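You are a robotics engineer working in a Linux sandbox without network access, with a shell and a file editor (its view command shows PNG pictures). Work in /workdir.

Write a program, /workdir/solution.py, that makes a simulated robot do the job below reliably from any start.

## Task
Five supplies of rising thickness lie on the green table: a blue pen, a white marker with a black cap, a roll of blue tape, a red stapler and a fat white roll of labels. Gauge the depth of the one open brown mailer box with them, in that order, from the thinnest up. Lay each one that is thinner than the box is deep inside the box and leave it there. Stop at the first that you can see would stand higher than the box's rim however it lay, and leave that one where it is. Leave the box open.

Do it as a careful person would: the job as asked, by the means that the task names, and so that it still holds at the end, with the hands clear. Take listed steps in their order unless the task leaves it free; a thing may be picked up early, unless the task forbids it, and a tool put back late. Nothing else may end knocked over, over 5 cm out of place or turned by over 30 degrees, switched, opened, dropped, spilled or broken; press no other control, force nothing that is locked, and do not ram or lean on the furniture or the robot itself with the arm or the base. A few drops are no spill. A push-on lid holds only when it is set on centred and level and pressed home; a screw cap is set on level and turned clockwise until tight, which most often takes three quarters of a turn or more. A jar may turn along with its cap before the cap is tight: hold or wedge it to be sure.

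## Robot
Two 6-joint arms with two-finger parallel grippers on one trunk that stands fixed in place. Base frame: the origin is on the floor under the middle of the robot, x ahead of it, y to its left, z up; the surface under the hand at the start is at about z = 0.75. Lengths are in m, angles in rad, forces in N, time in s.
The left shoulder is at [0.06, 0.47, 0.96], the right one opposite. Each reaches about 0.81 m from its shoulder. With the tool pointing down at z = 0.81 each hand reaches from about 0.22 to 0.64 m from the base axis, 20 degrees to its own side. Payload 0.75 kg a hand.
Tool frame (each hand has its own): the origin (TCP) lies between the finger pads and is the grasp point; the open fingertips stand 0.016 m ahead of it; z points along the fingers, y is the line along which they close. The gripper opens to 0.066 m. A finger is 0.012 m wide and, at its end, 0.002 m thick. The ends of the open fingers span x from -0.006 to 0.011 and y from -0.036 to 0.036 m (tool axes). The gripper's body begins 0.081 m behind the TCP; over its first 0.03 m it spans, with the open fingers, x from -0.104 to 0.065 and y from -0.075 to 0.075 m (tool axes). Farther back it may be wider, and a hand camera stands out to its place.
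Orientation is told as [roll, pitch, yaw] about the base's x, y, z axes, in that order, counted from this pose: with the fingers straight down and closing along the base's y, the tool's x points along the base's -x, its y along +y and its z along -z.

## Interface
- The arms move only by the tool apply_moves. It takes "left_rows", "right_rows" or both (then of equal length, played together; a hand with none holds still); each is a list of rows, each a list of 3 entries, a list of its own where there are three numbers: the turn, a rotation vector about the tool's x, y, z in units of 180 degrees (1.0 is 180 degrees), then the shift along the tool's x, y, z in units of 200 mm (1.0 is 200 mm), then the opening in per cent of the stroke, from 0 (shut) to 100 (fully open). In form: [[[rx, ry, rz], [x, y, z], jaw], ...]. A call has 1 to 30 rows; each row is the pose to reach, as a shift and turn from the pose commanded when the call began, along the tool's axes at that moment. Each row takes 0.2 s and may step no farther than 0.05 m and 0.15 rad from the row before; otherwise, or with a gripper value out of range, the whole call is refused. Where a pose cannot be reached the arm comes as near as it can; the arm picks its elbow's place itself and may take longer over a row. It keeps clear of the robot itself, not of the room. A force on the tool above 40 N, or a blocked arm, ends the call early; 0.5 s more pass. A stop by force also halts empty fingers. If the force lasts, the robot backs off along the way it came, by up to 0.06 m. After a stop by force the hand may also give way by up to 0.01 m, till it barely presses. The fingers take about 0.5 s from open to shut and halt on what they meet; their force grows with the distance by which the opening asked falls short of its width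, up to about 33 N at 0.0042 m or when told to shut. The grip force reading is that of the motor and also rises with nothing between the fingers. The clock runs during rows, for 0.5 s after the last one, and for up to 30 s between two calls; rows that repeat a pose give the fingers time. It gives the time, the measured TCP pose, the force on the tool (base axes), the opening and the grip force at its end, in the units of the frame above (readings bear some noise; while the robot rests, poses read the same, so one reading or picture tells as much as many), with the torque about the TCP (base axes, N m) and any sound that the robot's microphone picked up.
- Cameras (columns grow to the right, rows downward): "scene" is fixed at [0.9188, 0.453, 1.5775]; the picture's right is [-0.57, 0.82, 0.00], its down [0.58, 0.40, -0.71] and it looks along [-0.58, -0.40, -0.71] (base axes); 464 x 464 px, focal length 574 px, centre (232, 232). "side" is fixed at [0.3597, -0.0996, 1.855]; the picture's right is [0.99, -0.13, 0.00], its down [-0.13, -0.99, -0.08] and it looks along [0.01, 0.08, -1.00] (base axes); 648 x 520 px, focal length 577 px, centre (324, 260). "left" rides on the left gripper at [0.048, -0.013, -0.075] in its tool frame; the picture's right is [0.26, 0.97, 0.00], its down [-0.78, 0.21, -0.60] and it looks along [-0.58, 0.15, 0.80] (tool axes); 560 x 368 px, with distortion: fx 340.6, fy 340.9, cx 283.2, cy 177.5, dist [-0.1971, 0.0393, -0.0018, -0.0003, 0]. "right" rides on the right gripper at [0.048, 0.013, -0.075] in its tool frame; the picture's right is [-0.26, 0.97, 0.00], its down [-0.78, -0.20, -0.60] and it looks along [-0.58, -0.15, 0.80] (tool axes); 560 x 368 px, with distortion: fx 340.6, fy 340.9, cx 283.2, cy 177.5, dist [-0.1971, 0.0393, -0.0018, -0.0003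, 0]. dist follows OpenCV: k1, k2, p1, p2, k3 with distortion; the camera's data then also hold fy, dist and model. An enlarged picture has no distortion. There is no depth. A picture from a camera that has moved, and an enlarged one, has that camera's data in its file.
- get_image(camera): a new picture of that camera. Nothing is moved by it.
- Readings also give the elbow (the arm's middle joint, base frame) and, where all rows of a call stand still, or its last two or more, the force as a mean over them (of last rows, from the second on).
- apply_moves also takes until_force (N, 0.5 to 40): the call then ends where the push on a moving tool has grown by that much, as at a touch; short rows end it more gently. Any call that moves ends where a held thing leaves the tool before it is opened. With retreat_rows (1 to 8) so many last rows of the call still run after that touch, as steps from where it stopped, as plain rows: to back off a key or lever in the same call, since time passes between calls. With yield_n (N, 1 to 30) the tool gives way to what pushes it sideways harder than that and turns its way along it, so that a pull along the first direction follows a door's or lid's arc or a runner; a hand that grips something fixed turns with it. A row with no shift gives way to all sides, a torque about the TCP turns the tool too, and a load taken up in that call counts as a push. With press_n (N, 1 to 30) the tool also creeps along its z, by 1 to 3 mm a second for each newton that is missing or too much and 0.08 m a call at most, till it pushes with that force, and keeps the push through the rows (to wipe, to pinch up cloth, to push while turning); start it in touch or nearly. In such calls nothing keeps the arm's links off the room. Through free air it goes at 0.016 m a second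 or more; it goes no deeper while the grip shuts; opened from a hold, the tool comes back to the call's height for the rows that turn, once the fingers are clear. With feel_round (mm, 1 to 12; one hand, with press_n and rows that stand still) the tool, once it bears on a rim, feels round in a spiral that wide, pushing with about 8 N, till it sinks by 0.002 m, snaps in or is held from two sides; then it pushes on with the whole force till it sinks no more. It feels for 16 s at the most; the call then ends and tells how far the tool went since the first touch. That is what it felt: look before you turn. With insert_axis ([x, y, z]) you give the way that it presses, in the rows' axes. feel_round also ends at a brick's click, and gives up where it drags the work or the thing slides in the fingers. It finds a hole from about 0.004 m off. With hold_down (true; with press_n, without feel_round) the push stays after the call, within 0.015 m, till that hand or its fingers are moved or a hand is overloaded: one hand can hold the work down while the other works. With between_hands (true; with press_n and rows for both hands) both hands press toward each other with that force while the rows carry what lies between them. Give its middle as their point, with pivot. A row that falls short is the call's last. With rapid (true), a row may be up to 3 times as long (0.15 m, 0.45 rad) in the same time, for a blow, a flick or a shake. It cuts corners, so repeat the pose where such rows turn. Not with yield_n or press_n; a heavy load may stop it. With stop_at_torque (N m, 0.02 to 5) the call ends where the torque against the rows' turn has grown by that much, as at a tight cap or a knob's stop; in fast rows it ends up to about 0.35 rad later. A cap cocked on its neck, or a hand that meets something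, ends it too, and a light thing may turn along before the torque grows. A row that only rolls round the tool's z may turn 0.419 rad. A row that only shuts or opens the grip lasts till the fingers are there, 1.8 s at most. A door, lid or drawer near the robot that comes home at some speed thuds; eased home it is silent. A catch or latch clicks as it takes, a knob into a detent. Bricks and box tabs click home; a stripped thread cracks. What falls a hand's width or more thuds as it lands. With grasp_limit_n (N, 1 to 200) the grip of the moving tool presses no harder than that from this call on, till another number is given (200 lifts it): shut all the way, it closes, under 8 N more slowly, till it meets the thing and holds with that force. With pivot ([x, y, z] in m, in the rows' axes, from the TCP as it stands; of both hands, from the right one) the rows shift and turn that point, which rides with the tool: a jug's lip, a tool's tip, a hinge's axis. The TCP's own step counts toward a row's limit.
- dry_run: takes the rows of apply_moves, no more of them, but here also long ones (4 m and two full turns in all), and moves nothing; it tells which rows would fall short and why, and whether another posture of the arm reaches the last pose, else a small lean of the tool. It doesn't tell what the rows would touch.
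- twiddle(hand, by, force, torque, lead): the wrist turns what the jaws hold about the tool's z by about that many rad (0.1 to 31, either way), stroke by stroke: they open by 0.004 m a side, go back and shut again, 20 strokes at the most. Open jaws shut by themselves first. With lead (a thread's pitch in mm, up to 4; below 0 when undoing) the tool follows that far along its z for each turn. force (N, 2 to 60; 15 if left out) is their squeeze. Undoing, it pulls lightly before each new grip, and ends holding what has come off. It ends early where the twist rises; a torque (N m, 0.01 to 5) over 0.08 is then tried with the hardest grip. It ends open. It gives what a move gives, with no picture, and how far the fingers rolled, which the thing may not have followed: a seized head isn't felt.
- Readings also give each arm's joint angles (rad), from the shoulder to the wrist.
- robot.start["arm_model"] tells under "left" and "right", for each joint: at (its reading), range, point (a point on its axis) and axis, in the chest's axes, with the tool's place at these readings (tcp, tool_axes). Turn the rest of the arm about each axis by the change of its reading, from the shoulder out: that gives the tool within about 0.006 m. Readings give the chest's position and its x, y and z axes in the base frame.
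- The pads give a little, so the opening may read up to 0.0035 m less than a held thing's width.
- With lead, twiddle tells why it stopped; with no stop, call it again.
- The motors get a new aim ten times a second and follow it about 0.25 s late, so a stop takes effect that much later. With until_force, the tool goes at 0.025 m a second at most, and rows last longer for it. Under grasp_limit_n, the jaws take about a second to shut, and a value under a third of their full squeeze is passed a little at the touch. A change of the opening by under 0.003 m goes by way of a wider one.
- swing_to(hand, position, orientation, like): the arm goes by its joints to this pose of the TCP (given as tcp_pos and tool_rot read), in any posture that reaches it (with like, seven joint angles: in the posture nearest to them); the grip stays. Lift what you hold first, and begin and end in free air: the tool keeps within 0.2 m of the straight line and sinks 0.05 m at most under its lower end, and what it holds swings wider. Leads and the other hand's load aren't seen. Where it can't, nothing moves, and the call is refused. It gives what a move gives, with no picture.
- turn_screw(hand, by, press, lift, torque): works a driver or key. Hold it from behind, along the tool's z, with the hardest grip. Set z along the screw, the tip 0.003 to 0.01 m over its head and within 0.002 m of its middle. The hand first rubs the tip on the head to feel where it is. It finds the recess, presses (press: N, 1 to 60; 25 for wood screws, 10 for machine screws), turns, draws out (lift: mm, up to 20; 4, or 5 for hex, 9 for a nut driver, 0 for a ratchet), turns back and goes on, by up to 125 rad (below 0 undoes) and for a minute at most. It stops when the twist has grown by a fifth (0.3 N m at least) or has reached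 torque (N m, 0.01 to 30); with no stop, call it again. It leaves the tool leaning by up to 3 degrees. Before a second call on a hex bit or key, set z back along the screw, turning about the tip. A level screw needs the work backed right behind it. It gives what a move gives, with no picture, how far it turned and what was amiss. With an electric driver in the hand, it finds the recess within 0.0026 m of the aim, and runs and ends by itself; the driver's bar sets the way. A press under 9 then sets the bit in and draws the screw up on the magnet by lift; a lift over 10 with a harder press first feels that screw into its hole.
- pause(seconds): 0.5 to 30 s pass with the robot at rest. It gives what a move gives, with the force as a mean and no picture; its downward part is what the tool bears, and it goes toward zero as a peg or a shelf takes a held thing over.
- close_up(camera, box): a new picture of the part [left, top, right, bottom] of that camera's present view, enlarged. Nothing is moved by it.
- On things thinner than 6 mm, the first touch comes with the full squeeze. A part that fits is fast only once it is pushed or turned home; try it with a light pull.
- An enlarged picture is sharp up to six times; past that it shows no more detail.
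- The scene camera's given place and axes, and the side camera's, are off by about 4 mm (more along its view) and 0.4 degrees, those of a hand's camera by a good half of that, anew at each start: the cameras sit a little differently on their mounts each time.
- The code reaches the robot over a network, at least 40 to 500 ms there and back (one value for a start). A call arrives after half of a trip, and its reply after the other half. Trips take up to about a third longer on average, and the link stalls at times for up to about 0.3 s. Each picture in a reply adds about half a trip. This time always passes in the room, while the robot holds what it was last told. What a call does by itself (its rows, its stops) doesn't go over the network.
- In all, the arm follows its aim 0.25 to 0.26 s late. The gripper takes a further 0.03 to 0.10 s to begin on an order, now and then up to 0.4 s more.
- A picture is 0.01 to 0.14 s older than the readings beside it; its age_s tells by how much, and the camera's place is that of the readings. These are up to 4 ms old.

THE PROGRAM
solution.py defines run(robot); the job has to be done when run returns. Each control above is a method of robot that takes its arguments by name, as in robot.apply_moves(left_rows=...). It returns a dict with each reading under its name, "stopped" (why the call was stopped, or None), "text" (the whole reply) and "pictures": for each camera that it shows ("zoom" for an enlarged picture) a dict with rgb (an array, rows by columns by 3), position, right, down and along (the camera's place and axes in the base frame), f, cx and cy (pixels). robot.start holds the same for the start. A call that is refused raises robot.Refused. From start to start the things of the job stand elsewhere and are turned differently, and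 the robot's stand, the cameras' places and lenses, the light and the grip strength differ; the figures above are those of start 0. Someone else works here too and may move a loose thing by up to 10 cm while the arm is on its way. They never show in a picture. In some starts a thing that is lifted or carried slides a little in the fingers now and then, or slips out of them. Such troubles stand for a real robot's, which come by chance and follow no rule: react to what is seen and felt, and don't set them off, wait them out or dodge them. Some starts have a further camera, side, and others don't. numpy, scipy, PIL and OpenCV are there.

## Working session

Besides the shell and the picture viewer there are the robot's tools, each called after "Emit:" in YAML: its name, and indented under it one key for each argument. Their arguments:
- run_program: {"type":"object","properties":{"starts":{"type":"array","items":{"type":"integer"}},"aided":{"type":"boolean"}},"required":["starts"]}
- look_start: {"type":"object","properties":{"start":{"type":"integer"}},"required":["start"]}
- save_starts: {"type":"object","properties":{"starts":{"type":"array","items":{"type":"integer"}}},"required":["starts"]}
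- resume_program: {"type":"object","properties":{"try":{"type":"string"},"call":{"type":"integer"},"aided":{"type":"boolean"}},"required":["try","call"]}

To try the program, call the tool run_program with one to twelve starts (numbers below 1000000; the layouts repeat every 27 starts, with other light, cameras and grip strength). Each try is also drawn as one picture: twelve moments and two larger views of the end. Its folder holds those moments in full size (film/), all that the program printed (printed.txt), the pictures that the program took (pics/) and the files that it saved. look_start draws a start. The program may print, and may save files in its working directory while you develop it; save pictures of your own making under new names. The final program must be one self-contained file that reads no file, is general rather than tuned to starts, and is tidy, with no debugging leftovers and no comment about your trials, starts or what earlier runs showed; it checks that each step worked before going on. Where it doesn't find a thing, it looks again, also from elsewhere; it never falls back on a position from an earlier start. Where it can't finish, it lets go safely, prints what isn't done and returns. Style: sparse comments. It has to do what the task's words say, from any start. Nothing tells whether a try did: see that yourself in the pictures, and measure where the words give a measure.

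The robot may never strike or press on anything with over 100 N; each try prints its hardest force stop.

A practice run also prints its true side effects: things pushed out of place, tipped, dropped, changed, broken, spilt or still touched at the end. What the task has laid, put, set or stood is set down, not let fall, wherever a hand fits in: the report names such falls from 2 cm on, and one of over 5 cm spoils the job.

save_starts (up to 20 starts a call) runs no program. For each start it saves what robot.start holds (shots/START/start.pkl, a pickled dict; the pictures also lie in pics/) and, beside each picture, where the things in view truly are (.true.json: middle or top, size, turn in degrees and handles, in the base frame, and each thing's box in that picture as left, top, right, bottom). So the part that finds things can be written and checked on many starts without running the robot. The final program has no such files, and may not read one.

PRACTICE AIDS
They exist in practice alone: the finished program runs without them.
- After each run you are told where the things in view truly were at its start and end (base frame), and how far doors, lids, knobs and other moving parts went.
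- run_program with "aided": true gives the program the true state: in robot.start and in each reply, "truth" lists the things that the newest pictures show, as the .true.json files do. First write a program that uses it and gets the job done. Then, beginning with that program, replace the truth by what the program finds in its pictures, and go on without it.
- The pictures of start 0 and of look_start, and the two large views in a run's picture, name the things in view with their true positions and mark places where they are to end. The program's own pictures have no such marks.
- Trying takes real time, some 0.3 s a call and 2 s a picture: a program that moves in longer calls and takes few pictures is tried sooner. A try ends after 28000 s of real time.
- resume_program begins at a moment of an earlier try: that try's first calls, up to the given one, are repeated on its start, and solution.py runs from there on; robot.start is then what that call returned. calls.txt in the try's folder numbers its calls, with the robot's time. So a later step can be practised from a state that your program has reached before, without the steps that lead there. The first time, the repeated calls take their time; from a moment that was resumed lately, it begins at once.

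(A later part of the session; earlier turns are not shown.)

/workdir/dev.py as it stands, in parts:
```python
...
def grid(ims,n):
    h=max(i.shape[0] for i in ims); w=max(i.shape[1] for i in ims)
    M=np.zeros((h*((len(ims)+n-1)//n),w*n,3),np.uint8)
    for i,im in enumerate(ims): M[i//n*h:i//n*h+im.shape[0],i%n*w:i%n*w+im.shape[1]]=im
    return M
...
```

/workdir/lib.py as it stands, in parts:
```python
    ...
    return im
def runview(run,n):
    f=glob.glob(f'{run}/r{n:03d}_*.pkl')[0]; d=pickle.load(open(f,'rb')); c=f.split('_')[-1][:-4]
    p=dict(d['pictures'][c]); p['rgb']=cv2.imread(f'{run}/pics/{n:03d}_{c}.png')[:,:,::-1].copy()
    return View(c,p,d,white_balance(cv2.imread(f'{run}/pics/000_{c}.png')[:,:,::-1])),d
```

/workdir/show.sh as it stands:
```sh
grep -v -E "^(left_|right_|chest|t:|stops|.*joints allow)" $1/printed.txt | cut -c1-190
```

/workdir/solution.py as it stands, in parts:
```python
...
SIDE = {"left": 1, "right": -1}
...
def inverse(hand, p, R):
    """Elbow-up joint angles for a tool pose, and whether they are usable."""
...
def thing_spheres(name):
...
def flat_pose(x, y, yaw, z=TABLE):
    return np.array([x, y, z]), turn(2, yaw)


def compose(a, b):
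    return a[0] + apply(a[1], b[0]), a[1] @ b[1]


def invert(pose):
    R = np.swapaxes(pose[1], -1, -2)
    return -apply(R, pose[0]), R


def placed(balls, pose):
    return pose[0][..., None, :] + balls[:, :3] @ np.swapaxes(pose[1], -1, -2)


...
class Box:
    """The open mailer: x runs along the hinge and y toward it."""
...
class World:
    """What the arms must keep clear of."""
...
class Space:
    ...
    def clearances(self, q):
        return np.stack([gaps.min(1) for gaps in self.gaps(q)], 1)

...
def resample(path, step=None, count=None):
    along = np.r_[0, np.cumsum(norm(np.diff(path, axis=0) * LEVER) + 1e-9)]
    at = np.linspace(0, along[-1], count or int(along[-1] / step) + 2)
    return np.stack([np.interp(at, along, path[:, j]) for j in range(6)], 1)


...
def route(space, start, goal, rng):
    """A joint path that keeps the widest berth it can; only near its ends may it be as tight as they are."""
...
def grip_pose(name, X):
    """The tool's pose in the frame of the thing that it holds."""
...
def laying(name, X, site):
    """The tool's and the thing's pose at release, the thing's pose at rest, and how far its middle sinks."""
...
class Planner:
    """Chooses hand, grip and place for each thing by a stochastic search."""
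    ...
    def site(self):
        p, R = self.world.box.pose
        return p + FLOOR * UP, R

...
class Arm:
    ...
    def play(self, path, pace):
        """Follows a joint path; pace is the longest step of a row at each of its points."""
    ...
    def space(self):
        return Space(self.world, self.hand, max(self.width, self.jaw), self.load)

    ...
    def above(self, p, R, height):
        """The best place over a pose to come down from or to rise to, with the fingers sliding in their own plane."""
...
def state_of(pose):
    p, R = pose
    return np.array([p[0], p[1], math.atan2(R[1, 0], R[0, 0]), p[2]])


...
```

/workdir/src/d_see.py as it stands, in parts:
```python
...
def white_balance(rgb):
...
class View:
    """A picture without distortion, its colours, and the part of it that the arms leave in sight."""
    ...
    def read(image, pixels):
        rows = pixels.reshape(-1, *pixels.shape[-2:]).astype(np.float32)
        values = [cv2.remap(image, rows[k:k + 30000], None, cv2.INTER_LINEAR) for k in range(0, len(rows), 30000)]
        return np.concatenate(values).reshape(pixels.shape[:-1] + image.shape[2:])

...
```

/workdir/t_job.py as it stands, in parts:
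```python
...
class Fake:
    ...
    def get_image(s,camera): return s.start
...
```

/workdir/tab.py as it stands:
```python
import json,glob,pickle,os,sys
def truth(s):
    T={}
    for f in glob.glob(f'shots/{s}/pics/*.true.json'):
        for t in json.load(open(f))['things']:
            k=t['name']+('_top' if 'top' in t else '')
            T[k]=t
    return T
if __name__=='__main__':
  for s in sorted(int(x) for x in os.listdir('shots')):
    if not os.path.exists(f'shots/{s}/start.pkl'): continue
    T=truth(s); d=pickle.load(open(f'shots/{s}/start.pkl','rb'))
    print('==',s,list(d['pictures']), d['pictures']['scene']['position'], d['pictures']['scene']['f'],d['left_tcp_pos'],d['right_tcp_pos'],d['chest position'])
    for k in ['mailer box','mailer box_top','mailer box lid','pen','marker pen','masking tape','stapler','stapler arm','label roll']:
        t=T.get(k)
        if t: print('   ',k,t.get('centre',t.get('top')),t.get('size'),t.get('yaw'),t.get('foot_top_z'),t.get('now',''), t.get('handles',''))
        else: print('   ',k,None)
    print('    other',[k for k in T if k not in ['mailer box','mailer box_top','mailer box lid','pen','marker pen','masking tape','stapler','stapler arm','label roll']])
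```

```bash
cd /workdir && sh show.sh runs/010_start1 | grep -v -E "^\s+\[|lower|plan |spot (tape|labels|marker|pen)" | head -120
```

```text
box [ 0.637 -0.055] [181.7 112.3] 0.0804 0.53 True | err [4. 1.] -0.3 lid 112.2
The box is 80 mm deep: it takes the pen, marker, tape, stapler.
===== pen
go left room [127. 127.  91.] ends [140. 127.] len 567 True
go right room [ 19. 127.  87.] ends [19. 84.] len 564 True
box [ 0.637 -0.055] [181.6 112.3] 0.0809 0.57 False | err [4. 1.] -0.4 lid 112.2
  spot stapler [ 0.362 -0.364  5.42   0.75 ] 1.0 | err [ 2. -8.] 1 tilt 0 z [0.75, 0.782]
go right room [45. 42. 74.] ends [84. 56.] len 678 True
  follow pen [15.8 11.  28.9  1.1] -0.11 0.5 | err [-85.  18.] 18 tilt 179 z [0.75, 0.76]
Trying again: the pen is not where it was seen.
go right room [47. 84. 73.] ends [56. 84.] len 621 True
box [ 0.637 -0.058] [181.7 112.4] 0.0805 0.57 False | err [ 4. -2.] -0.3 lid 112.2
  spot stapler [ 0.362 -0.364  5.423  0.75 ] 1.22 | err [ 2. -8.] 1 tilt 0 z [0.75, 0.782]
   relay pen [ 0.569  0.    -0.021  0.    -0.019 -0.349  0.     0.002  0.217 -1.802  0.     0.     0.   ] 0.14
go left room [ 38.  39. 103.] ends [127.  38.] len 585 True
  follow pen [-2.5  1.5  1.2  3.7] 0.79 0.88 | err [-4. -1.] 1 tilt 179 z [0.75, 0.76]
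   relaxed [ 1.7 -4.9  2.7] [-7.5, 8.4, -1.3]
  follow pen [ 0.6 -3.4 -0.3  2. ] 0.9 0.96 | err [-3. -5.] 1 tilt 179 z [0.75, 0.76]
  offset [ 2.7 -0.2  1.8] short 2.5
  width 0.0106
  lay at [ 0.353  0.176 -1.802  0.75 ] fall 0.0
go left room [48. 39. 75.] ends [ 48. 113.] len 243 True
box [ 0.637 -0.055] [181.6 112.3] 0.0811 0.57 False | err [4. 1.] -0.4 lid 112.2
   relaxed [ 5.3 -3.7  0.4] [-7.4, 3.1, -1.2]
  before release 0.0089 | err [-7.  1.] -0 tilt 148 z [0.748, 0.765]
  follow pen [1.1 1.9 1.  0.6] 0.69 0.83 | err [-1.  1.] -0 tilt 144 z [0.748, 0.763]
go left room [47. 21. 76.] ends [106. 127.] len 684 True
box [ 0.637 -0.055] [181.6 112.3] 0.0811 0.57 False | err [4. 1.] -0.4 lid 112.2
  spot stapler [ 0.362 -0.364  5.42   0.75 ] 1.22 | err [ 2. -8.] 1 tilt 0 z [0.75, 0.782]
go right room [46. 41. 74.] ends [84. 59.] len 786 True
  follow pen [ 2.8  5.9  1.2 -1.2] 0.44 0.46 | err [1. 4.] 1 tilt 144 z [0.748, 0.763]
   relaxed [0.9 3.5 1.5] [-7.6, -13.8, 1.6]
  follow pen [-0.9 -1.7 -2.1 -3.2] 0.5 0.62 | err [-0.  2.] -1 tilt 144 z [0.748, 0.763]
  offset [-5.1 -2.2 -2.2] short 1.5
  width 0.009
  lay at [ 0.588  0.043 -2.929  0.753] fall 0.014
go right room [24. 41. 72.] ends [55. 24.] len 879 True
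box [ 0.635 -0.055] [181.9 112.3] 0.081 0.49 False | err [2. 1.] -0.1 lid 112.2
   relaxed [ 0.4 -0.8 -3.1] [-12.5, -12.1, -0.4]
  before release 0.009 | err [3. 6.] 0 tilt 149 z [0.749, 0.789]
  follow pen [-0.6 -6.4  0.6 -2.3] 0.27 0.33 | err [3. 3.] 1 tilt 179 z [0.753, 0.763]
===== marker
go right room [23. 31. 86.] ends [23. 84.] len 1002 True
box [ 0.637 -0.058] [181.8 112.4] 0.0806 0.57 False | err [ 4. -2.] -0.2 lid 112.2
  spot stapler [ 0.362 -0.364  5.421  0.75 ] 1.22 | err [ 2. -8.] 1 tilt 0 z [0.75, 0.782]
go right room [46. 41. 97.] ends [84. 46.] len 822 True
  follow marker [-6.7  9.8 -1.   0.5] 0.32 0.82 | err [-8.  9.] -1 tilt 0 z [0.75, 0.768]
   relaxed [ 0.6  4.1 -1.7] [-4.6, -6.5, 0.2]
  follow marker [ 9.3 -4.1  8.3  4.8] 0.27 0.57 | err [2. 4.] 7 tilt 0 z [0.75, 0.768]
  offset [ 5.5 -6.4  1.7] short -1.7
  width 0.0156
  lay at [0.587 0.006 0.14  0.753] fall 0.014
go right room [33. 37. 85.] ends [44. 33.] len 459 True
box [ 0.637 -0.058] [181.4 112.4] 0.081 0.48 False | err [ 4. -2.] -0.6 lid 112.2
   relaxed [ 0.2  0.8 -3.2] [-16.2, -15.9, 1.0]
  before release 0.0157 | err [-9.  3.] 1 tilt 25 z [0.751, 0.792]
  follow marker [ 1.9  7.1  7.  -1.8] 0.22 0.61 | err [-6.  9.] 8 tilt 18 z [0.75, 0.773]
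===== tape
go right room [27. 37. 86.] ends [27. 84.] len 936 True
box [ 0.637 -0.059] [181.7 112.5] 0.0809 0.57 False | err [ 4. -3.] -0.3 lid 112.4
  spot stapler [ 0.362 -0.364  5.42   0.75 ] 1.22 | err [ 2. -8.] 1 tilt 0 z [0.75, 0.782]
   relay tape [ 0.208  0.     0.298 -0.501  0.    -0.     3.731 -0.059  0.065  2.353  0.     0.     0.   ] 0.0
go left room [47. 39. 92.] ends [127.  47.] len 483 True
  follow tape [ 0.  -5.8  0.   3. ] 0.53 0.7 | err [-2. -8.] 0 tilt 0 z [0.75, 0.775]
   relaxed [ 0.3 -2.7  0.5] [-2.1, 3.8, 1.4]
  follow tape [1.1 1.5 0.  0.3] 0.37 0.43 | err [-1. -6.] 0 tilt 0 z [0.75, 0.775]
  offset [-3.   3.   0.5] short 0.3
  width 0.0159
  lay at [0.334 0.098 2.353 0.75 ] fall 0.0
go left room [13. 39. 92.] ends [13. 68.] len 294 True
box [ 0.637 -0.058] [181.7 112.4] 0.0808 0.57 False | err [ 4. -2.] -0.3 lid 112.4
   relaxed [-0.4 -3.7  0.7] [-5.2, 8.4, -1.8]
  before release 0.0158 | err [ 3. -3.] 0 tilt 1 z [0.75, 0.778]
  follow tape [-7.  -0.2  0.   3.1] 0.37 0.47 | err [-4. -3.] 0 tilt 0 z [0.75, 0.775]
go left room [ 47.  23. 111.] ends [ 77. 127.] len 567 True
box [ 0.637 -0.059] [181.7 112.5] 0.0807 0.57 False | err [ 4. -3.] -0.3 lid 112.4
  spot stapler [ 0.361 -0.363  5.42   0.75 ] 1.22 | err [ 1. -7.] 1 tilt 0 z [0.75, 0.782]
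go right room [45. 39. 94.] ends [85. 59.] len 717 True
  follow tape [-2.   6.9  0.   4.8] 0.41 0.61 | err [-3.  4.] 0 tilt 0 z [0.75, 0.775]
   relaxed [1.1 3.4 4.6] [-2.5, -5.3, 0.3]
  follow tape [-2.2  0.7  0.   4.1] 0.27 0.43 | err [-5.  5.] 0 tilt 0 z [0.75, 0.775]
  offset [3.7 4.2 2.9] short 4.6
  width 0.0169
  lay at [ 0.62  -0.126  0.028  0.753] fall 0.01
go right room [18. 43. 85.] ends [62. 18.] len 543 True
box [ 0.637 -0.063] [181.5 112.1] 0.0812 0.48 False | err [ 4. -7.] -0.5 lid -0.0
   relaxed [2.5 1.3 2.8] [-4.0, -5.1, 1.0]
  before release 0.0167 | err [-2.  0.] 0 tilt 12 z [0.75, 0.802]
  follow tape [-0.2  6.2  0.   2.3] 0.3 0.53 | err [-3.  6.] 0 tilt 0 z [0.753, 0.778]
===== stapler
go right room [32. 32. 85.] ends [32. 85.] len 918 True
box [ 0.637 -0.059] [181.7 112.6] 0.0809 0.55 False | err [ 4. -3.] -0.3 lid -0.0
  spot stapler [ 0.362 -0.364  5.421  0.75 ] 1.22 | err [ 2. -8.] 1 tilt 0 z [0.75, 0.782]
go right room [58. 39. 93.] ends [85. 59.] len 609 True
  follow stapler [-3.4  5.  -1.   6.2] 0.17 0.8 | err [-2. -3.] -0 tilt 0 z [0.75, 0.782]
Trying again: the stapler is not where it was seen.
go right room [58. 39. 93.] ends [59. 85.] len 609 True
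box [ 0.638 -0.064] [181.6 112.1] 0.0809 0.54 False | err [ 5. -8.] -0.4 lid 112.6
  spot stapler [ 0.362 -0.364  5.42   0.75 ] 0.96 | err [ 2. -8.] 1 tilt 0 z [0.75, 0.782]
go right room [60. 39. 94.] ends [85. 60.] len 594 True
  follow stapler [-3.3  5.9  0.2  5.7] 0.2 0.8 | err [-2. -2.] 1 tilt 0 z [0.75, 0.782]
Trying again: the stapler is not where it was seen.
go right room [60. 39. 94.] ends [60. 85.] len 594 True
box [ 0.638 -0.064] [181.6 112.1] 0.0809 0.54 False | err [ 5. -8.] -0.4 lid 112.6
  spot stapler [ 0.362 -0.364  5.419  0.75 ] 0.71 | err [ 2. -8.] 1 tilt 0 z [0.75, 0.782]
go right room [58. 39. 93.] ends [85. 58.] len 600 True
  follow stapler [-3.9  5.8 -0.4  5.9] 0.17 0.8 | err [-2. -2.] 0 tilt 0 z [0.75, 0.782]
Trying again: the stapler is not where it was seen.
go right room [58. 39. 93.] ends [58. 85.] len 600 True
box [ 0.638 -0.064] [181.6 112.1] 0.0808 0.55 False | err [ 5. -8.] -0.4 lid 112.6
  spot stapler [ 0.362 -0.364  5.418  0.75 ] 0.46 | err [ 2. -8.] 0 tilt 0 z [0.75, 0.782]
go right room [62. 39. 93.] ends [85. 64.] len 579 True
  follow stapler [-10.4   5.8  -6.   -2.2] 0.08 0.68 | err [-9. -2.] -6 tilt 0 z [0.75, 0.782]
Trying again: the stapler is not where it was seen.
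go right room [62. 39. 93.] ends [64. 85.] len 579 True
box [ 0.638 -0.064] [181.7 112.1] 0.0809 0.54 False | err [ 5. -8.] -0.3 lid 112.6
  spot stapler [ 0.362 -0.364  5.421  0.75 ] 0.21 | err [ 2. -8.] 1 tilt 0 z [0.75, 0.782]
  search {'stapler'} [ 0.35 -0.36  0.75] right
go right room [ 43. 177.  90.] ends [85. 46.] len 783 True
  spot stapler None 0 
```

```bash
cd /workdir && python -c "
from dev import *
R='runs/010_start0/pics/'
ims=[cv2.imread(R+f) for f in ('132_right.png','153_right.png','136_side.png','137_scene.png')]
ims[2]=cv2.resize(ims[2][100:400,280:620],None,fx=2,fy=2); ims[3]=cv2.resize(ims[3][150:450,0:300],None,fx=2,fy=2)
cv2.imwrite('v/a.png',np.vstack([grid(ims[:2],2)[:, :1120].repeat(1,0), np.zeros((0,1120,3),np.uint8)]))
cv2.imwrite('v/b.png',grid(ims[2:],2))
for n in ('132_right','136_side','140_side','144_side','153_right'):
    d=pickle.load(open(f'runs/010_start0/r{n}.pkl','rb')); print(n,d['right_tcp_pos'],d['right_tool_rot'],d['right_gripper_width'],[(t.get('centre'),t.get('yaw'),t.get('foot_top_z')) for t in d['truth'] if t['name']=='pen'])
"
```

```text
[ WARN:0@0.009] global loadsave.cpp:275 findDecoder imread_('runs/010_start0/pics/132_right.png'): can't open/read file: check file path/integrity
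[ WARN:0@0.009] global loadsave.cpp:275 findDecoder imread_('runs/010_start0/pics/153_right.png'): can't open/read file: check file path/integrity
[ WARN:0@0.009] global loadsave.cpp:275 findDecoder imread_('runs/010_start0/pics/136_side.png'): can't open/read file: check file path/integrity
[ WARN:0@0.009] global loadsave.cpp:275 findDecoder imread_('runs/010_start0/pics/137_scene.png'): can't open/read file: check file path/integrity
Traceback (most recent call last):
  File "<string>", line 5, in <module>
    ims[2]=cv2.resize(ims[2][100:400,280:620],None,fx=2,fy=2); ims[3]=cv2.resize(ims[3][150:450,0:300],None,fx=2,fy=2)
                      ~~~~~~^^^^^^^^^^^^^^^^^
TypeError: 'NoneType' object is not subscriptable
```

View /workdir/v/a.png

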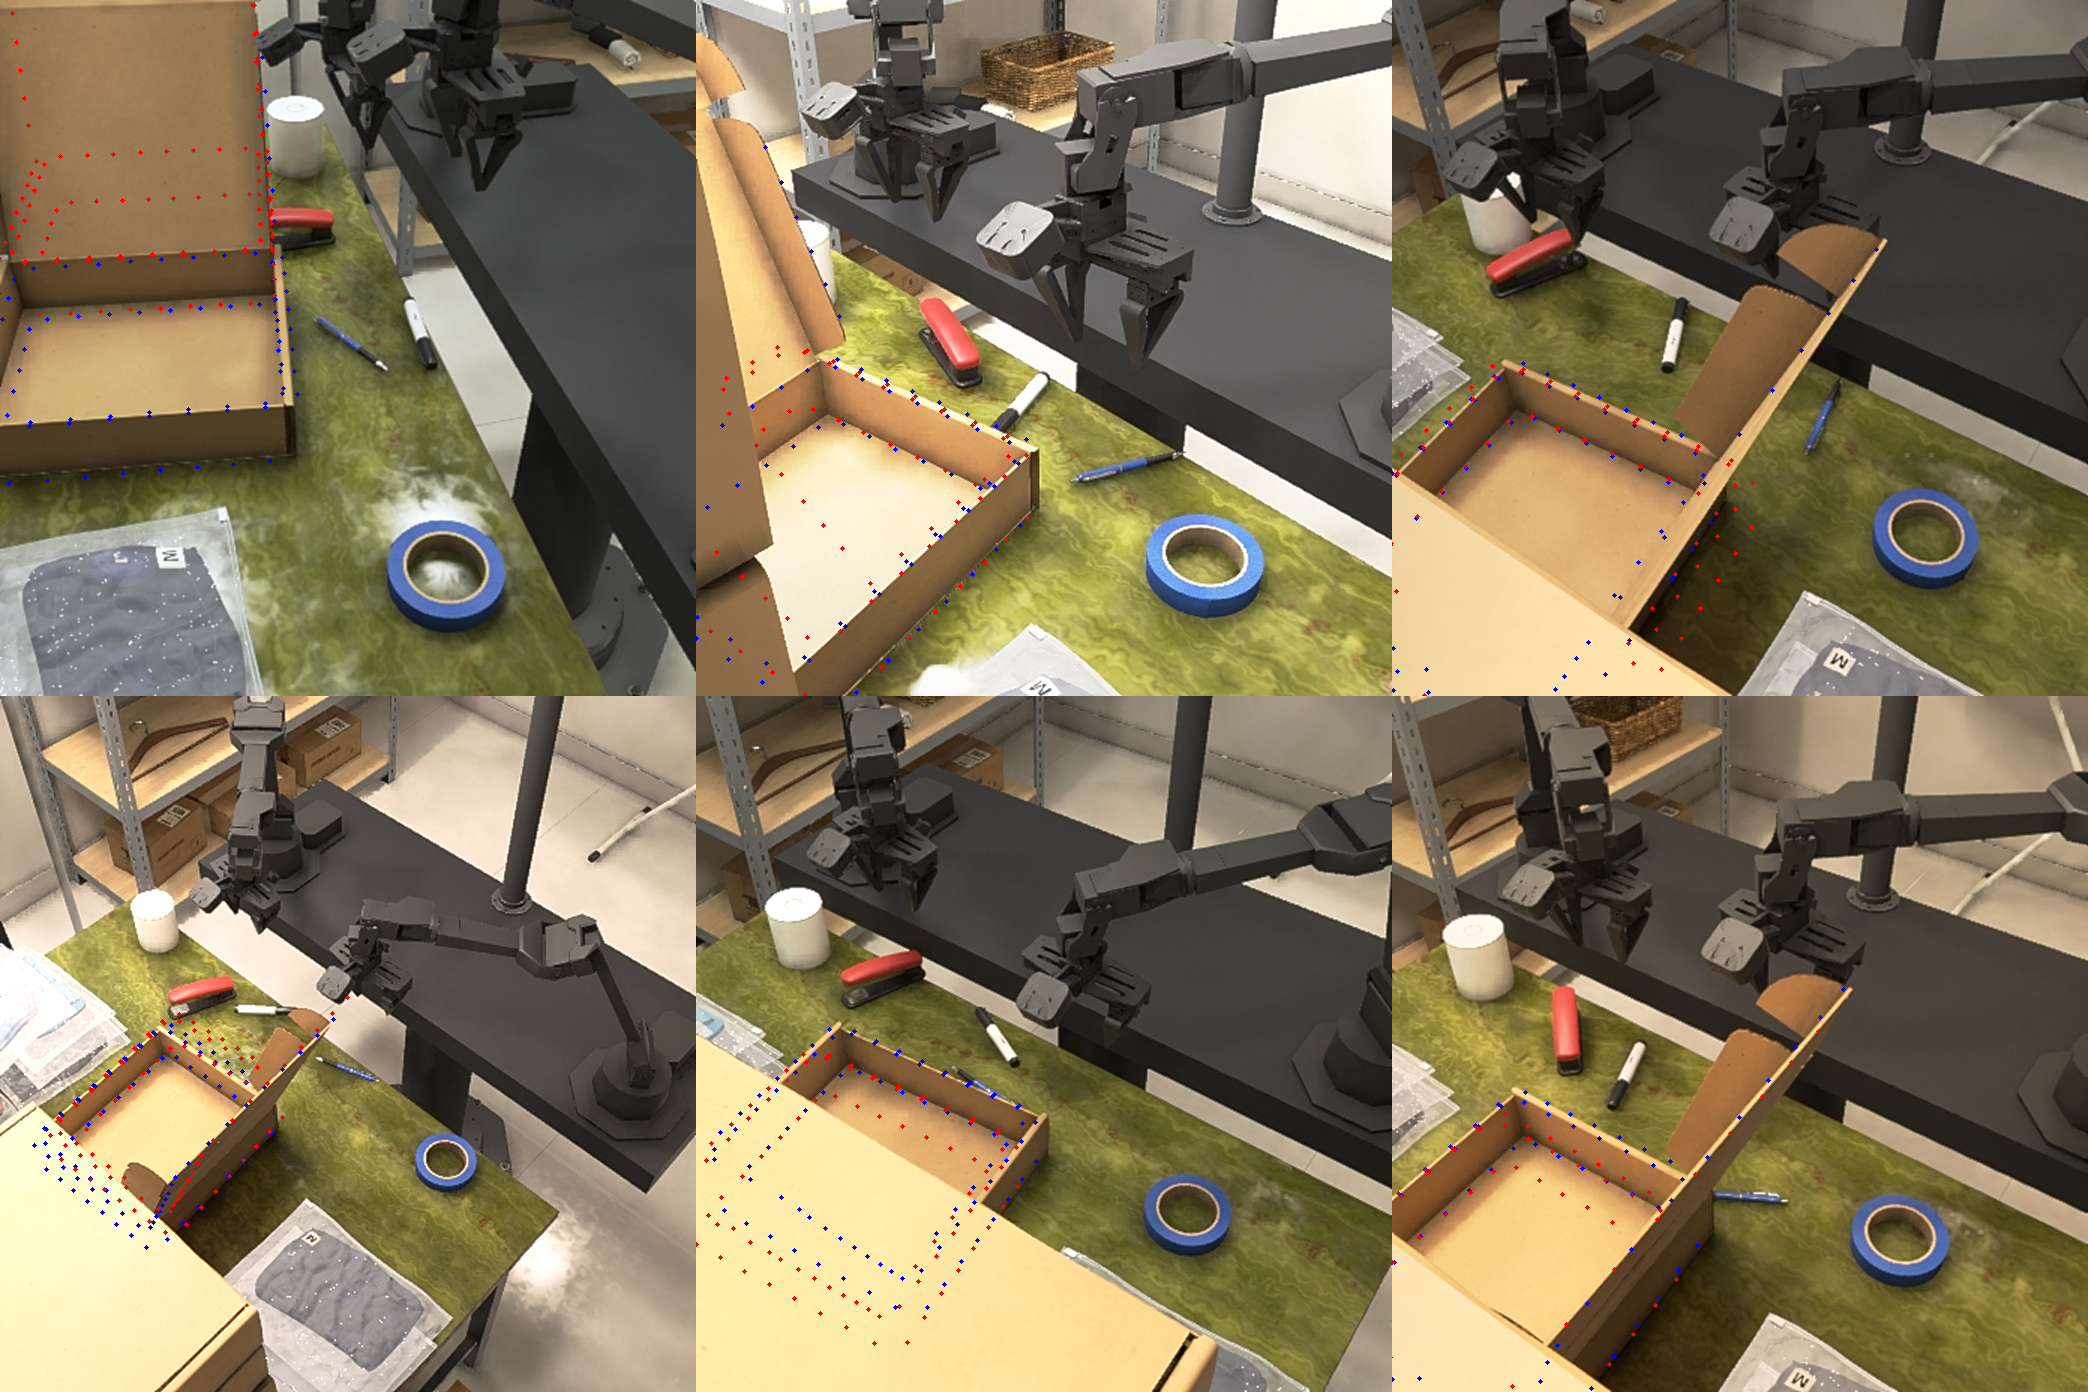

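View /workdir/v/b.png

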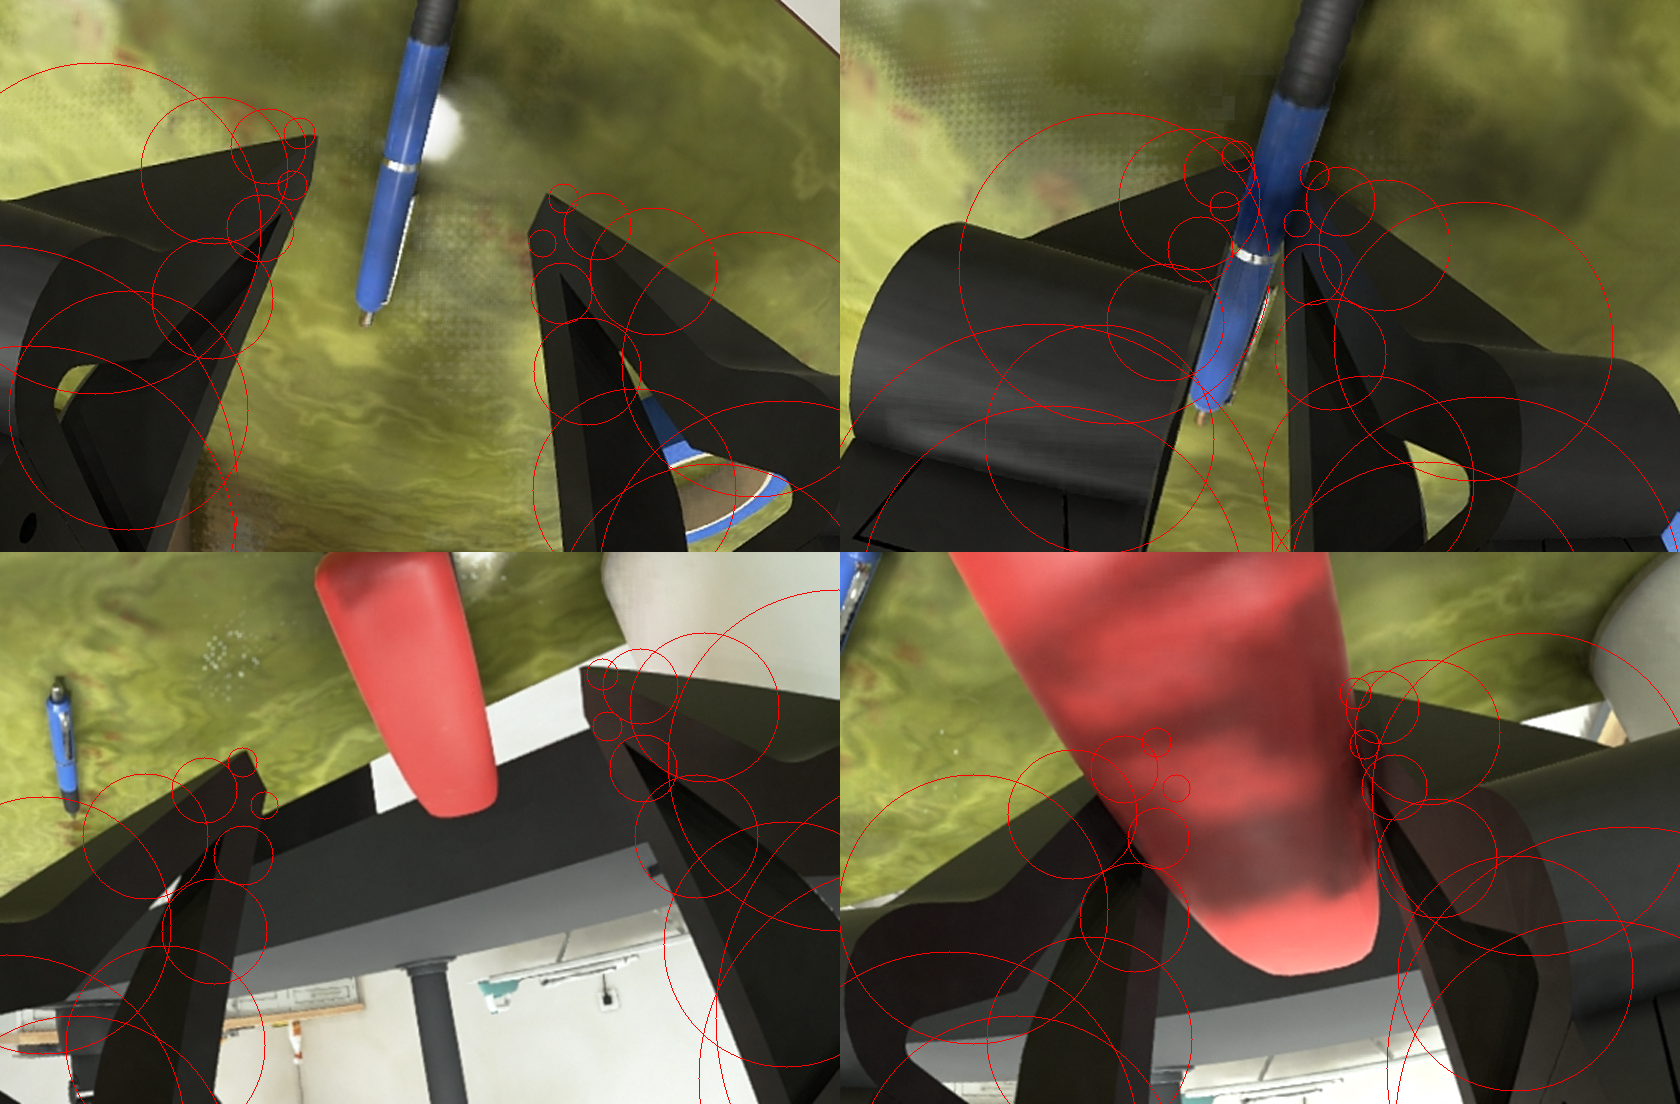

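```bash
cd /workdir && ls runs/010_start0/pics | grep png | tr '\n' ' '; echo; ls runs/010_start0/*.pkl | xargs -n1 basename | tr '\n' ' '; echo; ls runs/010_start1/pics | grep png | tr '\n' ' '
```

```text
000_left.png 000_right.png 000_scene.png 000_side.png 007_side.png 008_scene.png 011_left.png 022_left.png 027_side.png 029_scene.png 039_left.png 043_left.png 047_side.png 048_scene.png 052_right.png 064_right.png 074_side.png 075_scene.png 079_left.png 089_left.png 094_side.png 095_scene.png 103_side.png 104_scene.png 107_left.png 119_left.png 123_side.png 124_scene.png 135_left.png 138_left.png 140_side.png 141_scene.png 145_right.png 154_right.png 159_side.png 160_scene.png 163_side.png 164_scene.png 167_side.png 168_scene.png 176_right.png 179_right.png 182_side.png 183_scene.png 185_right.png 195_right.png 199_side.png 200_scene.png 209_right.png 212_right.png 215_side.png 216_scene.png 218_right.png 228_right.png 231_side.png 232_scene.png 234_right.png 244_right.png 247_side.png 248_scene.png 250_right.png 258_right.png 262_side.png 263_scene.png 265_right.png 274_right.png 278_side.png 279_scene.png 281_right.png 290_right.png 294_side.png 295_scene.png 297_right.png 305_right.png 309_side.png 310_scene.png 312_right.png 321_right.png 325_side.png 326_scene.png 328_right.png 337_right.png 340_side.png 341_scene.png 343_right.png 351_right.png 
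r000_start.pkl r005_side.pkl r006_scene.pkl r008_left.pkl r018_left.pkl r022_side.pkl r023_scene.pkl r032_left.pkl r035_left.pkl r038_side.pkl r039_scene.pkl r042_right.pkl r052_right.pkl r060_side.pkl r061_scene.pkl r064_left.pkl r073_left.pkl r077_side.pkl r078_scene.pkl r085_side.pkl r086_scene.pkl r088_left.pkl r099_left.pkl r103_side.pkl r104_scene.pkl r114_left.pkl r117_left.pkl r119_side.pkl r120_scene.pkl r123_right.pkl r132_right.pkl r136_side.pkl r137_scene.pkl r140_side.pkl r141_scene.pkl r144_side.pkl r145_scene.pkl r153_right.pkl r156_right.pkl r158_side.pkl r159_scene.pkl r161_right.pkl r170_right.pkl r174_side.pkl r175_scene.pkl r184_right.pkl r187_right.pkl r189_side.pkl r190_scene.pkl r192_right.pkl r201_right.pkl r204_side.pkl r205_scene.pkl r207_right.pkl r216_right.pkl r219_side.pkl r220_scene.pkl r222_right.pkl r230_right.pkl r233_side.pkl r234_scene.pkl r236_right.pkl r245_right.pkl r248_side.pkl r249_scene.pkl r251_right.pkl r260_right.pkl r263_side.pkl r264_scene.pkl r266_right.pkl r274_right.pkl r277_side.pkl r278_scene.pkl r280_right.pkl r289_right.pkl r292_side.pkl r293_scene.pkl r295_right.pkl r304_right.pkl r307_side.pkl r308_scene.pkl r310_right.pkl r318_right.pkl 
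000_left.png 000_right.png 000_scene.png 000_side.png 007_side.png 008_scene.png 012_right.png 017_side.png 018_scene.png 021_left.png 032_left.png 037_side.png 038_scene.png 049_left.png 053_left.png 056_side.png 057_scene.png 061_right.png 072_right.png 079_side.png 080_scene.png 089_right.png 092_right.png 095_side.png 096_scene.png 099_right.png 108_right.png 114_side.png 115_scene.png 124_right.png 128_right.png 130_side.png 131_scene.png 134_left.png 144_left.png 149_side.png 150_scene.png 159_left.png 162_left.png 165_side.png 166_scene.png 168_right.png 178_right.png 183_side.png 184_scene.png 192_right.png 195_right.png 198_side.png 199_scene.png 201_right.png 203_side.png 204_scene.png 206_right.png 208_side.png 209_scene.png 211_right.png 213_side.png 214_scene.png 216_right.png 218_side.png 219_scene.png 221_right.png 223_right.png 226_right.png 228_right.png 231_left.png 233_left.png 235_left.png 238_left.png 241_right.png 245_left.png 248_right.png 250_right.png 253_side.png 254_scene.png 256_right.png 258_right.png 260_right.png 263_right.png 266_left.png 268_left.png 270_left.png 274_right.png 276_right.png 279_left.png 281_left.png 285_right.png 287_side.png 288_scene.png 290_right.png 292_right.png 295_right.png 298_right.png 301_left.png 304_right.png 306_right.png 311_left.png 314_right.png 317_left.png 321_right.png 323_right.png 325_side.png 326_scene.png 328_right.png 330_right.png 332_right.png 334_right.png 337_left.png 340_left.png 342_left.png 345_right.png 348_left.png 351_right.png 355_left.png 358_right.png 360_side.png 361_scene.png 363_right.png 365_right.png 367_right.png 370_right.png 373_left.png 376_left.png 379_right.png 382_right.png 385_left.png 387_left.png 391_right.png 393_right.png 395_side.png 396_scene.png 398_right.png 400_right.png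 403_right.png 405_right.png 408_left.png 410_left.png 413_left.png 416_right.png 419_left.png 421_left.png 424_right.png 426_right.png 
```

```bash
cd /workdir && python - <<'E'
s=open('lib.py').read()
s=s[:s.index('def runview')]+'''def runpic(run,n):
    F=sorted(glob.glob(f'{run}/r*.pkl'))[1:]; P=[f for f in sorted(glob.glob(f'{run}/pics/*.png')) if '/000_' not in f]
    k=[int(os.path.basename(f)[1:4]) for f in F].index(n); assert F[k].split('_')[-1][:-4]==P[k].split('_')[-1][:-4]
    return F[k],P[k]
def runview(run,n):
    f,g=runpic(run,n); d=pickle.load(open(f,'rb')); c=f.split('_')[-1][:-4]
    p=dict(d['pictures'][c]); p['rgb']=cv2.imread(g)[:,:,::-1].copy()
    return View(c,p,d,white_balance(cv2.imread(f'{run}/pics/000_{c}.png')[:,:,::-1])),d
'''
open('lib.py','w').write(s)
E
python -c "
from lib import *
R='runs/010_start0'
ims=[cv2.imread(runpic(R,n)[1]) for n in (132,153,136,137)]
ims[2]=cv2.resize(ims[2][100:400,280:620],None,fx=2,fy=2); ims[3]=cv2.resize(ims[3][150:450,0:300],None,fx=2,fy=2)
cv2.imwrite('v/c1.png',grid(ims,2))
for n in ('132_right','136_side','140_side','144_side','153_right'):
    d=pickle.load(open(f'runs/010_start0/r{n}.pkl','rb')); print(n,d['right_tcp_pos'],d['right_tool_rot'],d['right_gripper_width'],[(t.get('centre'),t.get('yaw'),t.get('foot_top_z')) for t in d['truth'] if t['name']=='pen'])
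"
```

```text
132_right [0.3174, 0.0584, 0.7668] [0.002, 0.229, -1.515] 0.0465 [([0.31, 0.091, 0.754], -86.0, [0.746, 0.762])]
136_side [0.5625, -0.1184, 0.8241] [0.135, 0.019, -0.941] 0.0085 [([0.543, -0.091, 0.827], -49.0, [0.78, 0.875])]
140_side [0.6109, -0.1112, 0.8279] [0.33, -0.084, -0.881] 0.0085 [([0.589, -0.086, 0.829], -36.0, [0.785, 0.873])]
144_side [0.6097, -0.1138, 0.8264] [0.321, -0.072, -0.885] 0.0084 [([0.587, -0.088, 0.828], -37.0, [0.784, 0.871])]
153_right [0.6084, -0.1164, 0.7888] [0.309, -0.078, -0.882] 0.0084 [([0.585, -0.09, 0.79], -37.0, [0.747, 0.834])]
```

View /workdir/v/c1.png

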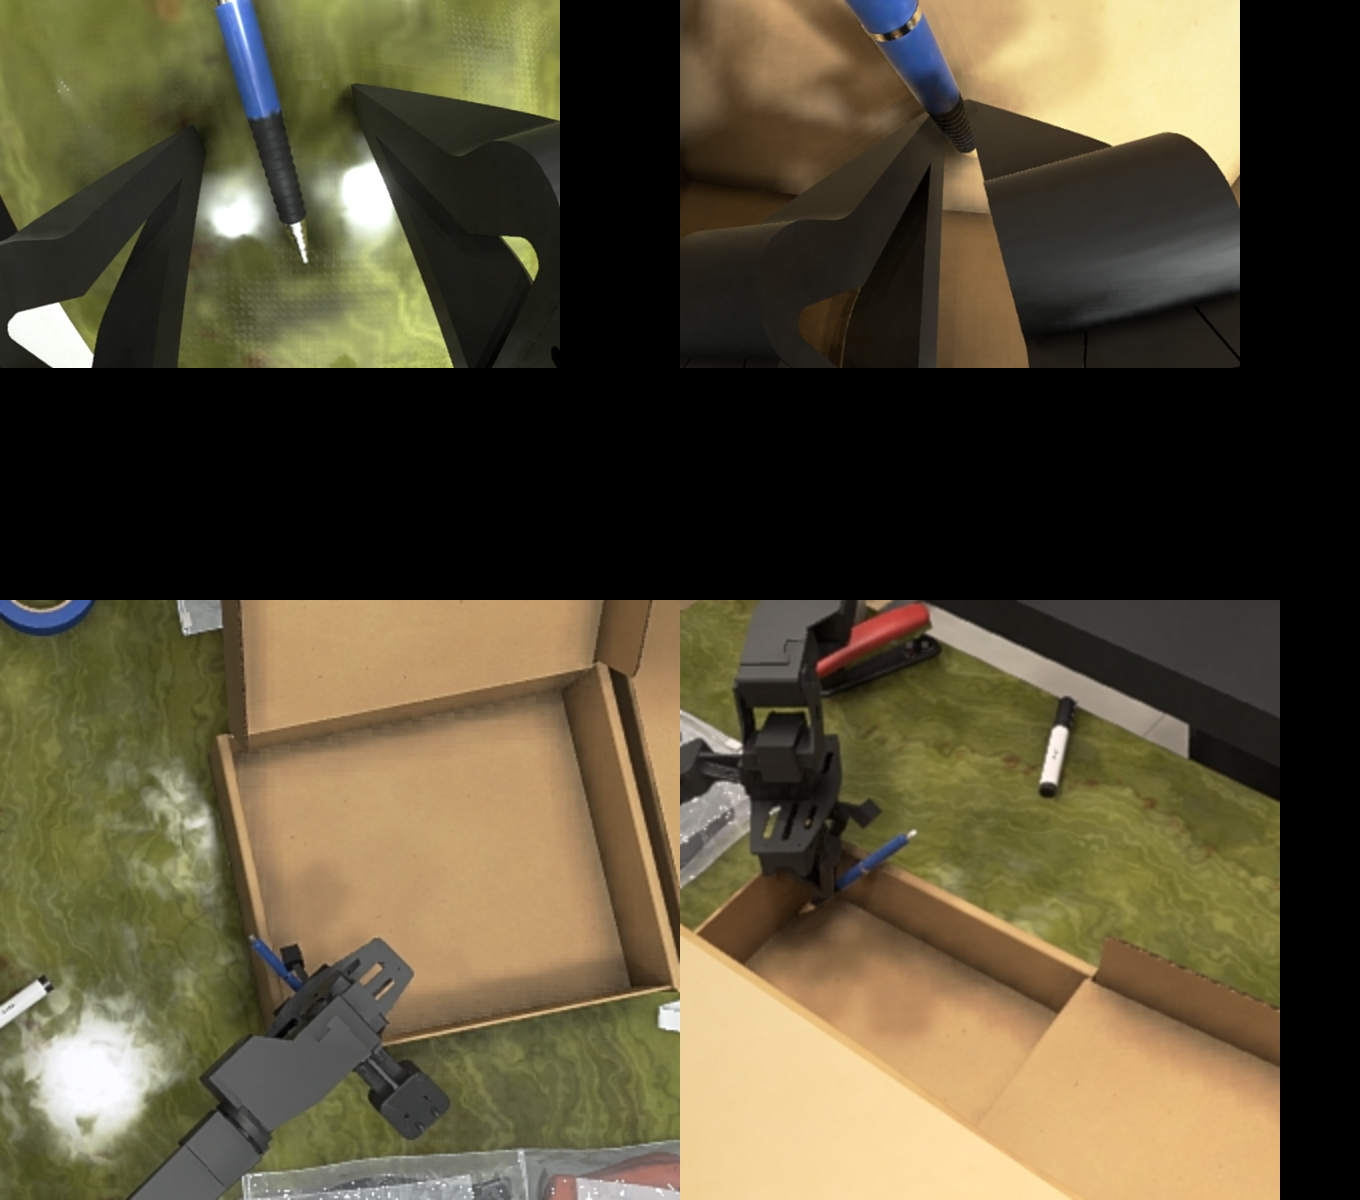

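```bash
cd /workdir && python - <<'E'
from lib import *
d=pickle.load(open('runs/010_start0/r136_side.pkl','rb'))
things={k:state_of(v).tolist() for k,v in d['things'].items()}
src=''.join(open(f'src/{n}.py').read() for n in ('a_kin','b_world','c_plan','d_see','e_arm','f_job'))
src+=f'''
def DEBUG(*a): print(*a,flush=True)
def run(robot):
    np.set_printoptions(precision=3,suppress=True,linewidth=200)
    W=World(); rng=np.random.default_rng(0); W.box=Box(*{d['box'].tolist()}); W.clutter=np.ones(W.SHAPE)
    W.things={{k:flat_pose(*v) for k,v in {things}.items()}}
    arms={{h:Arm(robot,W,h,rng) for h in SIDE}}; a=arms['right']; a.jaw=0
    X=np.array([-0.702,0,-0.1,0,0.024,0.234,0,-0.099,-0.084,-1.051,-0.2,0.134,-0.013]); a.load='pen',invert(grip_pose('pen',X))
    (p,R),_,rest,fall=laying('pen',X,Planner(W,rng).site())
    def show():
        T=robot.get_image(camera='side')['truth']
        print(a.pose[0],a.width,a.reading['t'],[(t['name'],t.get('centre',t.get('top')),t.get('yaw'),t.get('foot_top_z'),t.get('now')) for t in T if t['name'] in('pen','mailer box lid') or 'top' in t],flush=True)
    sp=a.space(); path=resample(route(sp,a.q,inverse('right',a.above(p,R,.035),R)[0],rng),.003); show()
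    for part in np.array_split(path,10):
        a.play(part,.02); print('   model pen z',placed(thing_spheres('pen'),compose(a.pose,a.load[1]))[[0,-1]].ravel(),sp.clearances(a.q[None])); show()
'''
open('solution.py','w').write(src)
E
```

```text
(no output)
```

Emit:
resume_program:
  try: "010_start0"
  call: 134
  aided: true

```text
start 0: the program ran to its end; ended at 255 s after 22 calls; force stops 0; side effects: pen tipped; mailer was pushed out of place; pen is still touched; pen does not stay where it was left; picture: runs/011_start0/film.png
truly, at the start (base frame, m): pen middle [0.272, 0.148, 0.755], turned -168.0 degrees; mailer box top [0.64, -0.015, 0.753], turned 6.0 degrees; marker pen middle [0.267, -0.092, 0.759], turned -151.0 degrees; masking tape middle [0.37, 0.331, 0.762], turned 164.0 degrees; stapler middle [0.278, -0.338, 0.766], turned -23.0 degrees; dust flap middle [0.455, 0.141, 0.981], turned to 0.0 degrees (shut 0.0, open 60.0); stapler arm middle [0.279, -0.339, 0.791], turned to -0.0 degrees (shut 0.0, open 9.0); mailer box lid middle [0.617, 0.191, 0.97], turned to 112.2 degrees (shut 0.0, open 112.0); front flap middle [0.61, 0.259, 1.148], turned to 90.0 degrees (shut 0.0, open 90.0); label roll middle [0.243, -0.45, 0.803], turned -90.0 degrees; mailer box middle [0.64, -0.014, 0.792], turned 6.0 degrees; bagged grey top middle [0.579, -0.441, 0.783], turned -91.0 degrees; bagged light blue top middle [0.579, -0.472, 0.798], turned -88.0 degrees; bagged black top middle [0.607, -0.434, 0.764], turned -92.0 degrees
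truly, at the end (base frame, m): pen middle [0.539, -0.082, 0.829], turned -49.0 degrees; mailer box top [0.691, -0.021, 0.753], turned 4.0 degrees; marker pen middle [0.267, -0.092, 0.759], turned -151.0 degrees; masking tape middle [0.37, 0.331, 0.762], turned 164.0 degrees; stapler middle [0.278, -0.338, 0.766], turned -23.0 degrees; mailer box middle [0.691, -0.02, 0.792], turned 4.0 degrees; bagged black top middle [0.607, -0.434, 0.764], turned -92.0 degrees; bagged grey top middle [0.579, -0.441, 0.783], turned -91.0 degrees; stapler arm middle [0.279, -0.339, 0.791], turned to -0.0 degrees (shut 0.0, open 9.0); bagged light blue top middle [0.579, -0.472, 0.798], turned -88.0 degrees; front flap middle [0.889, 0.051, 0.793], turned to 0.0 degrees (shut 0.0, open 90.0); dust flap middle [0.503, 0.261, 0.878], turned to 1.0 degrees (shut 0.0, open 60.0); mailer box lid middle [0.67, 0.278, 0.845], turned to 175.0 degrees (shut 0.0, open 112.0); bagged rainbow top middle [0.635, -0.512, 0.815], turned -93.0 degrees; ribbon middle [0.96, -0.175, 0.751]; bagged orange sweatshirt middle [0.836, -0.43, 0.775], turned -93.0 degrees
truly, parts that move: dust flap turns from 0 (shut) to 60 (open) degrees: 0 at the start, 0 to 1 on the way, 1 at the end; stapler arm turns from 0 (shut) to 9 (open) degrees: -0 at the start, -0 to -0 on the way, -0 at the end; mailer box lid turns from 0 (shut) to 112 (open) degrees: 112.2 at the start, 112.2 to 175 on the way, 175 at the end; front flap turns from 0 (shut) to 90 (open) degrees: 90 at the start, 0 to 90 on the way, 0 at the end; dust flap turns from 0 (shut) to 60 (open) degrees: 0 at the start, 0 to 0 on the way, 0 at the end; dust flap turns from 0 (shut) to 60 (open) degrees: 0 at the start, 0 to 0 on the way, 0 at the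 end; dust flap turns from 0 (shut) to 60 (open) degrees: 0 at the start, 0 to 0 on the way, 0 at the end; dust flap turns from 0 (shut) to 60 (open) degrees: 0 at the start, 0 to 0 on the way, 0 at the end
 None), ('mailer box', [0.64, -0.015, 0.753], 6.0, None, None), ('mailer box lid', [0.617, 0.191, 0.97], None, None, 112.2)]
   model pen z [ 0.362  0.078  0.847  0.4   -0.048  0.855] [[0.047 0.098 0.071]]
[ 0.389 -0.011  0.865] 0.0086 241.6 [('pen', [0.378, 0.027, 0.85], -73.0, [0.842, 0.859], None), ('mailer box', [0.64, -0.015, 0.753], 6.0, None, None), ('mailer box lid', [0.617, 0.191, 0.97], None, None, 112.2)]
   model pen z [ 0.38   0.059  0.866  0.435 -0.061  0.873] [[0.048 0.115 0.07 ]]
[ 0.419 -0.026  0.883] 0.0086 243.2 [('pen', [0.404, 0.01, 0.869], -65.0, [0.86, 0.878], None), ('mailer box', [0.64, -0.015, 0.753], 6.0, None, None), ('mailer box lid', [0.617, 0.191, 0.97], None, None, 112.2)]
   model pen z [ 0.399  0.032  0.874  0.47  -0.079  0.885] [[0.046 0.125 0.069]]
[ 0.448 -0.047  0.894] 0.0084 245.1 [('pen', [0.439, -0.023, 0.848], -65.0, [0.782, 0.915], None), ('mailer box', [0.64, -0.015, 0.753], 6.0, None, None), ('mailer box lid', [0.617, 0.191, 0.97], None, None, 112.2)]
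   model pen z [ 0.424  0.003  0.878  0.504 -0.101  0.893] [[0.043 0.128 0.069]]
[ 0.479 -0.07   0.901] 0.0084 247.0 [('pen', [0.471, -0.05, 0.854], -62.0, [0.787, 0.922], None), ('mailer box', [0.651, -0.016, 0.753], 8.0, None, None), ('mailer box lid', [0.62, 0.197, 0.967], None, None, 115.4)]
   model pen z [ 0.468 -0.011  0.882  0.544 -0.117  0.901] [[0.042 0.133 0.069]]
[ 0.519 -0.086  0.908] 0.0084 248.8 [('pen', [0.514, -0.063, 0.862], -72.0, [0.795, 0.929], None), ('mailer box', [0.694, -0.02, 0.762], 10.0, None, None), ('mailer box lid', [0.643, 0.28, 0.836], None, None, 175.0)]
   model pen z [ 0.494 -0.004  0.872  0.566 -0.113  0.89 ] [[0.035 0.122 0.069]]
[ 0.542 -0.082  0.896] 0.0084 250.5 [('pen', [0.53, -0.048, 0.861], -64.0, [0.812, 0.91], None), ('mailer box', [0.706, -0.009, 0.767], 5.0, None, None), ('mailer box lid', [0.682, 0.296, 0.834], None, None, 175.0)]
   model pen z [ 0.526 -0.017  0.847  0.592 -0.129  0.868] [[0.042 0.096 0.07 ]]
[ 0.57  -0.096  0.874] 0.0085 252.1 [('pen', [0.551, -0.056, 0.852], -60.0, [0.827, 0.878], None), ('mailer box', [0.707, -0.005, 0.753], 4.0, None, None), ('mailer box lid', [0.686, 0.294, 0.845], None, None, 175.0)]
   model pen z [ 0.511 -0.039  0.793  0.585 -0.145  0.819] [[0.021 0.043 0.07 ]]
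[ 0.561 -0.114  0.824] 0.0085 254.2 [('pen', [0.539, -0.082, 0.829], -49.0, [0.785, 0.873], None), ('mailer box', [0.691, -0.021, 0.753], 4.0, None, None), ('mailer box lid', [0.67, 0.278, 0.845], None, None, 175.0)]
```

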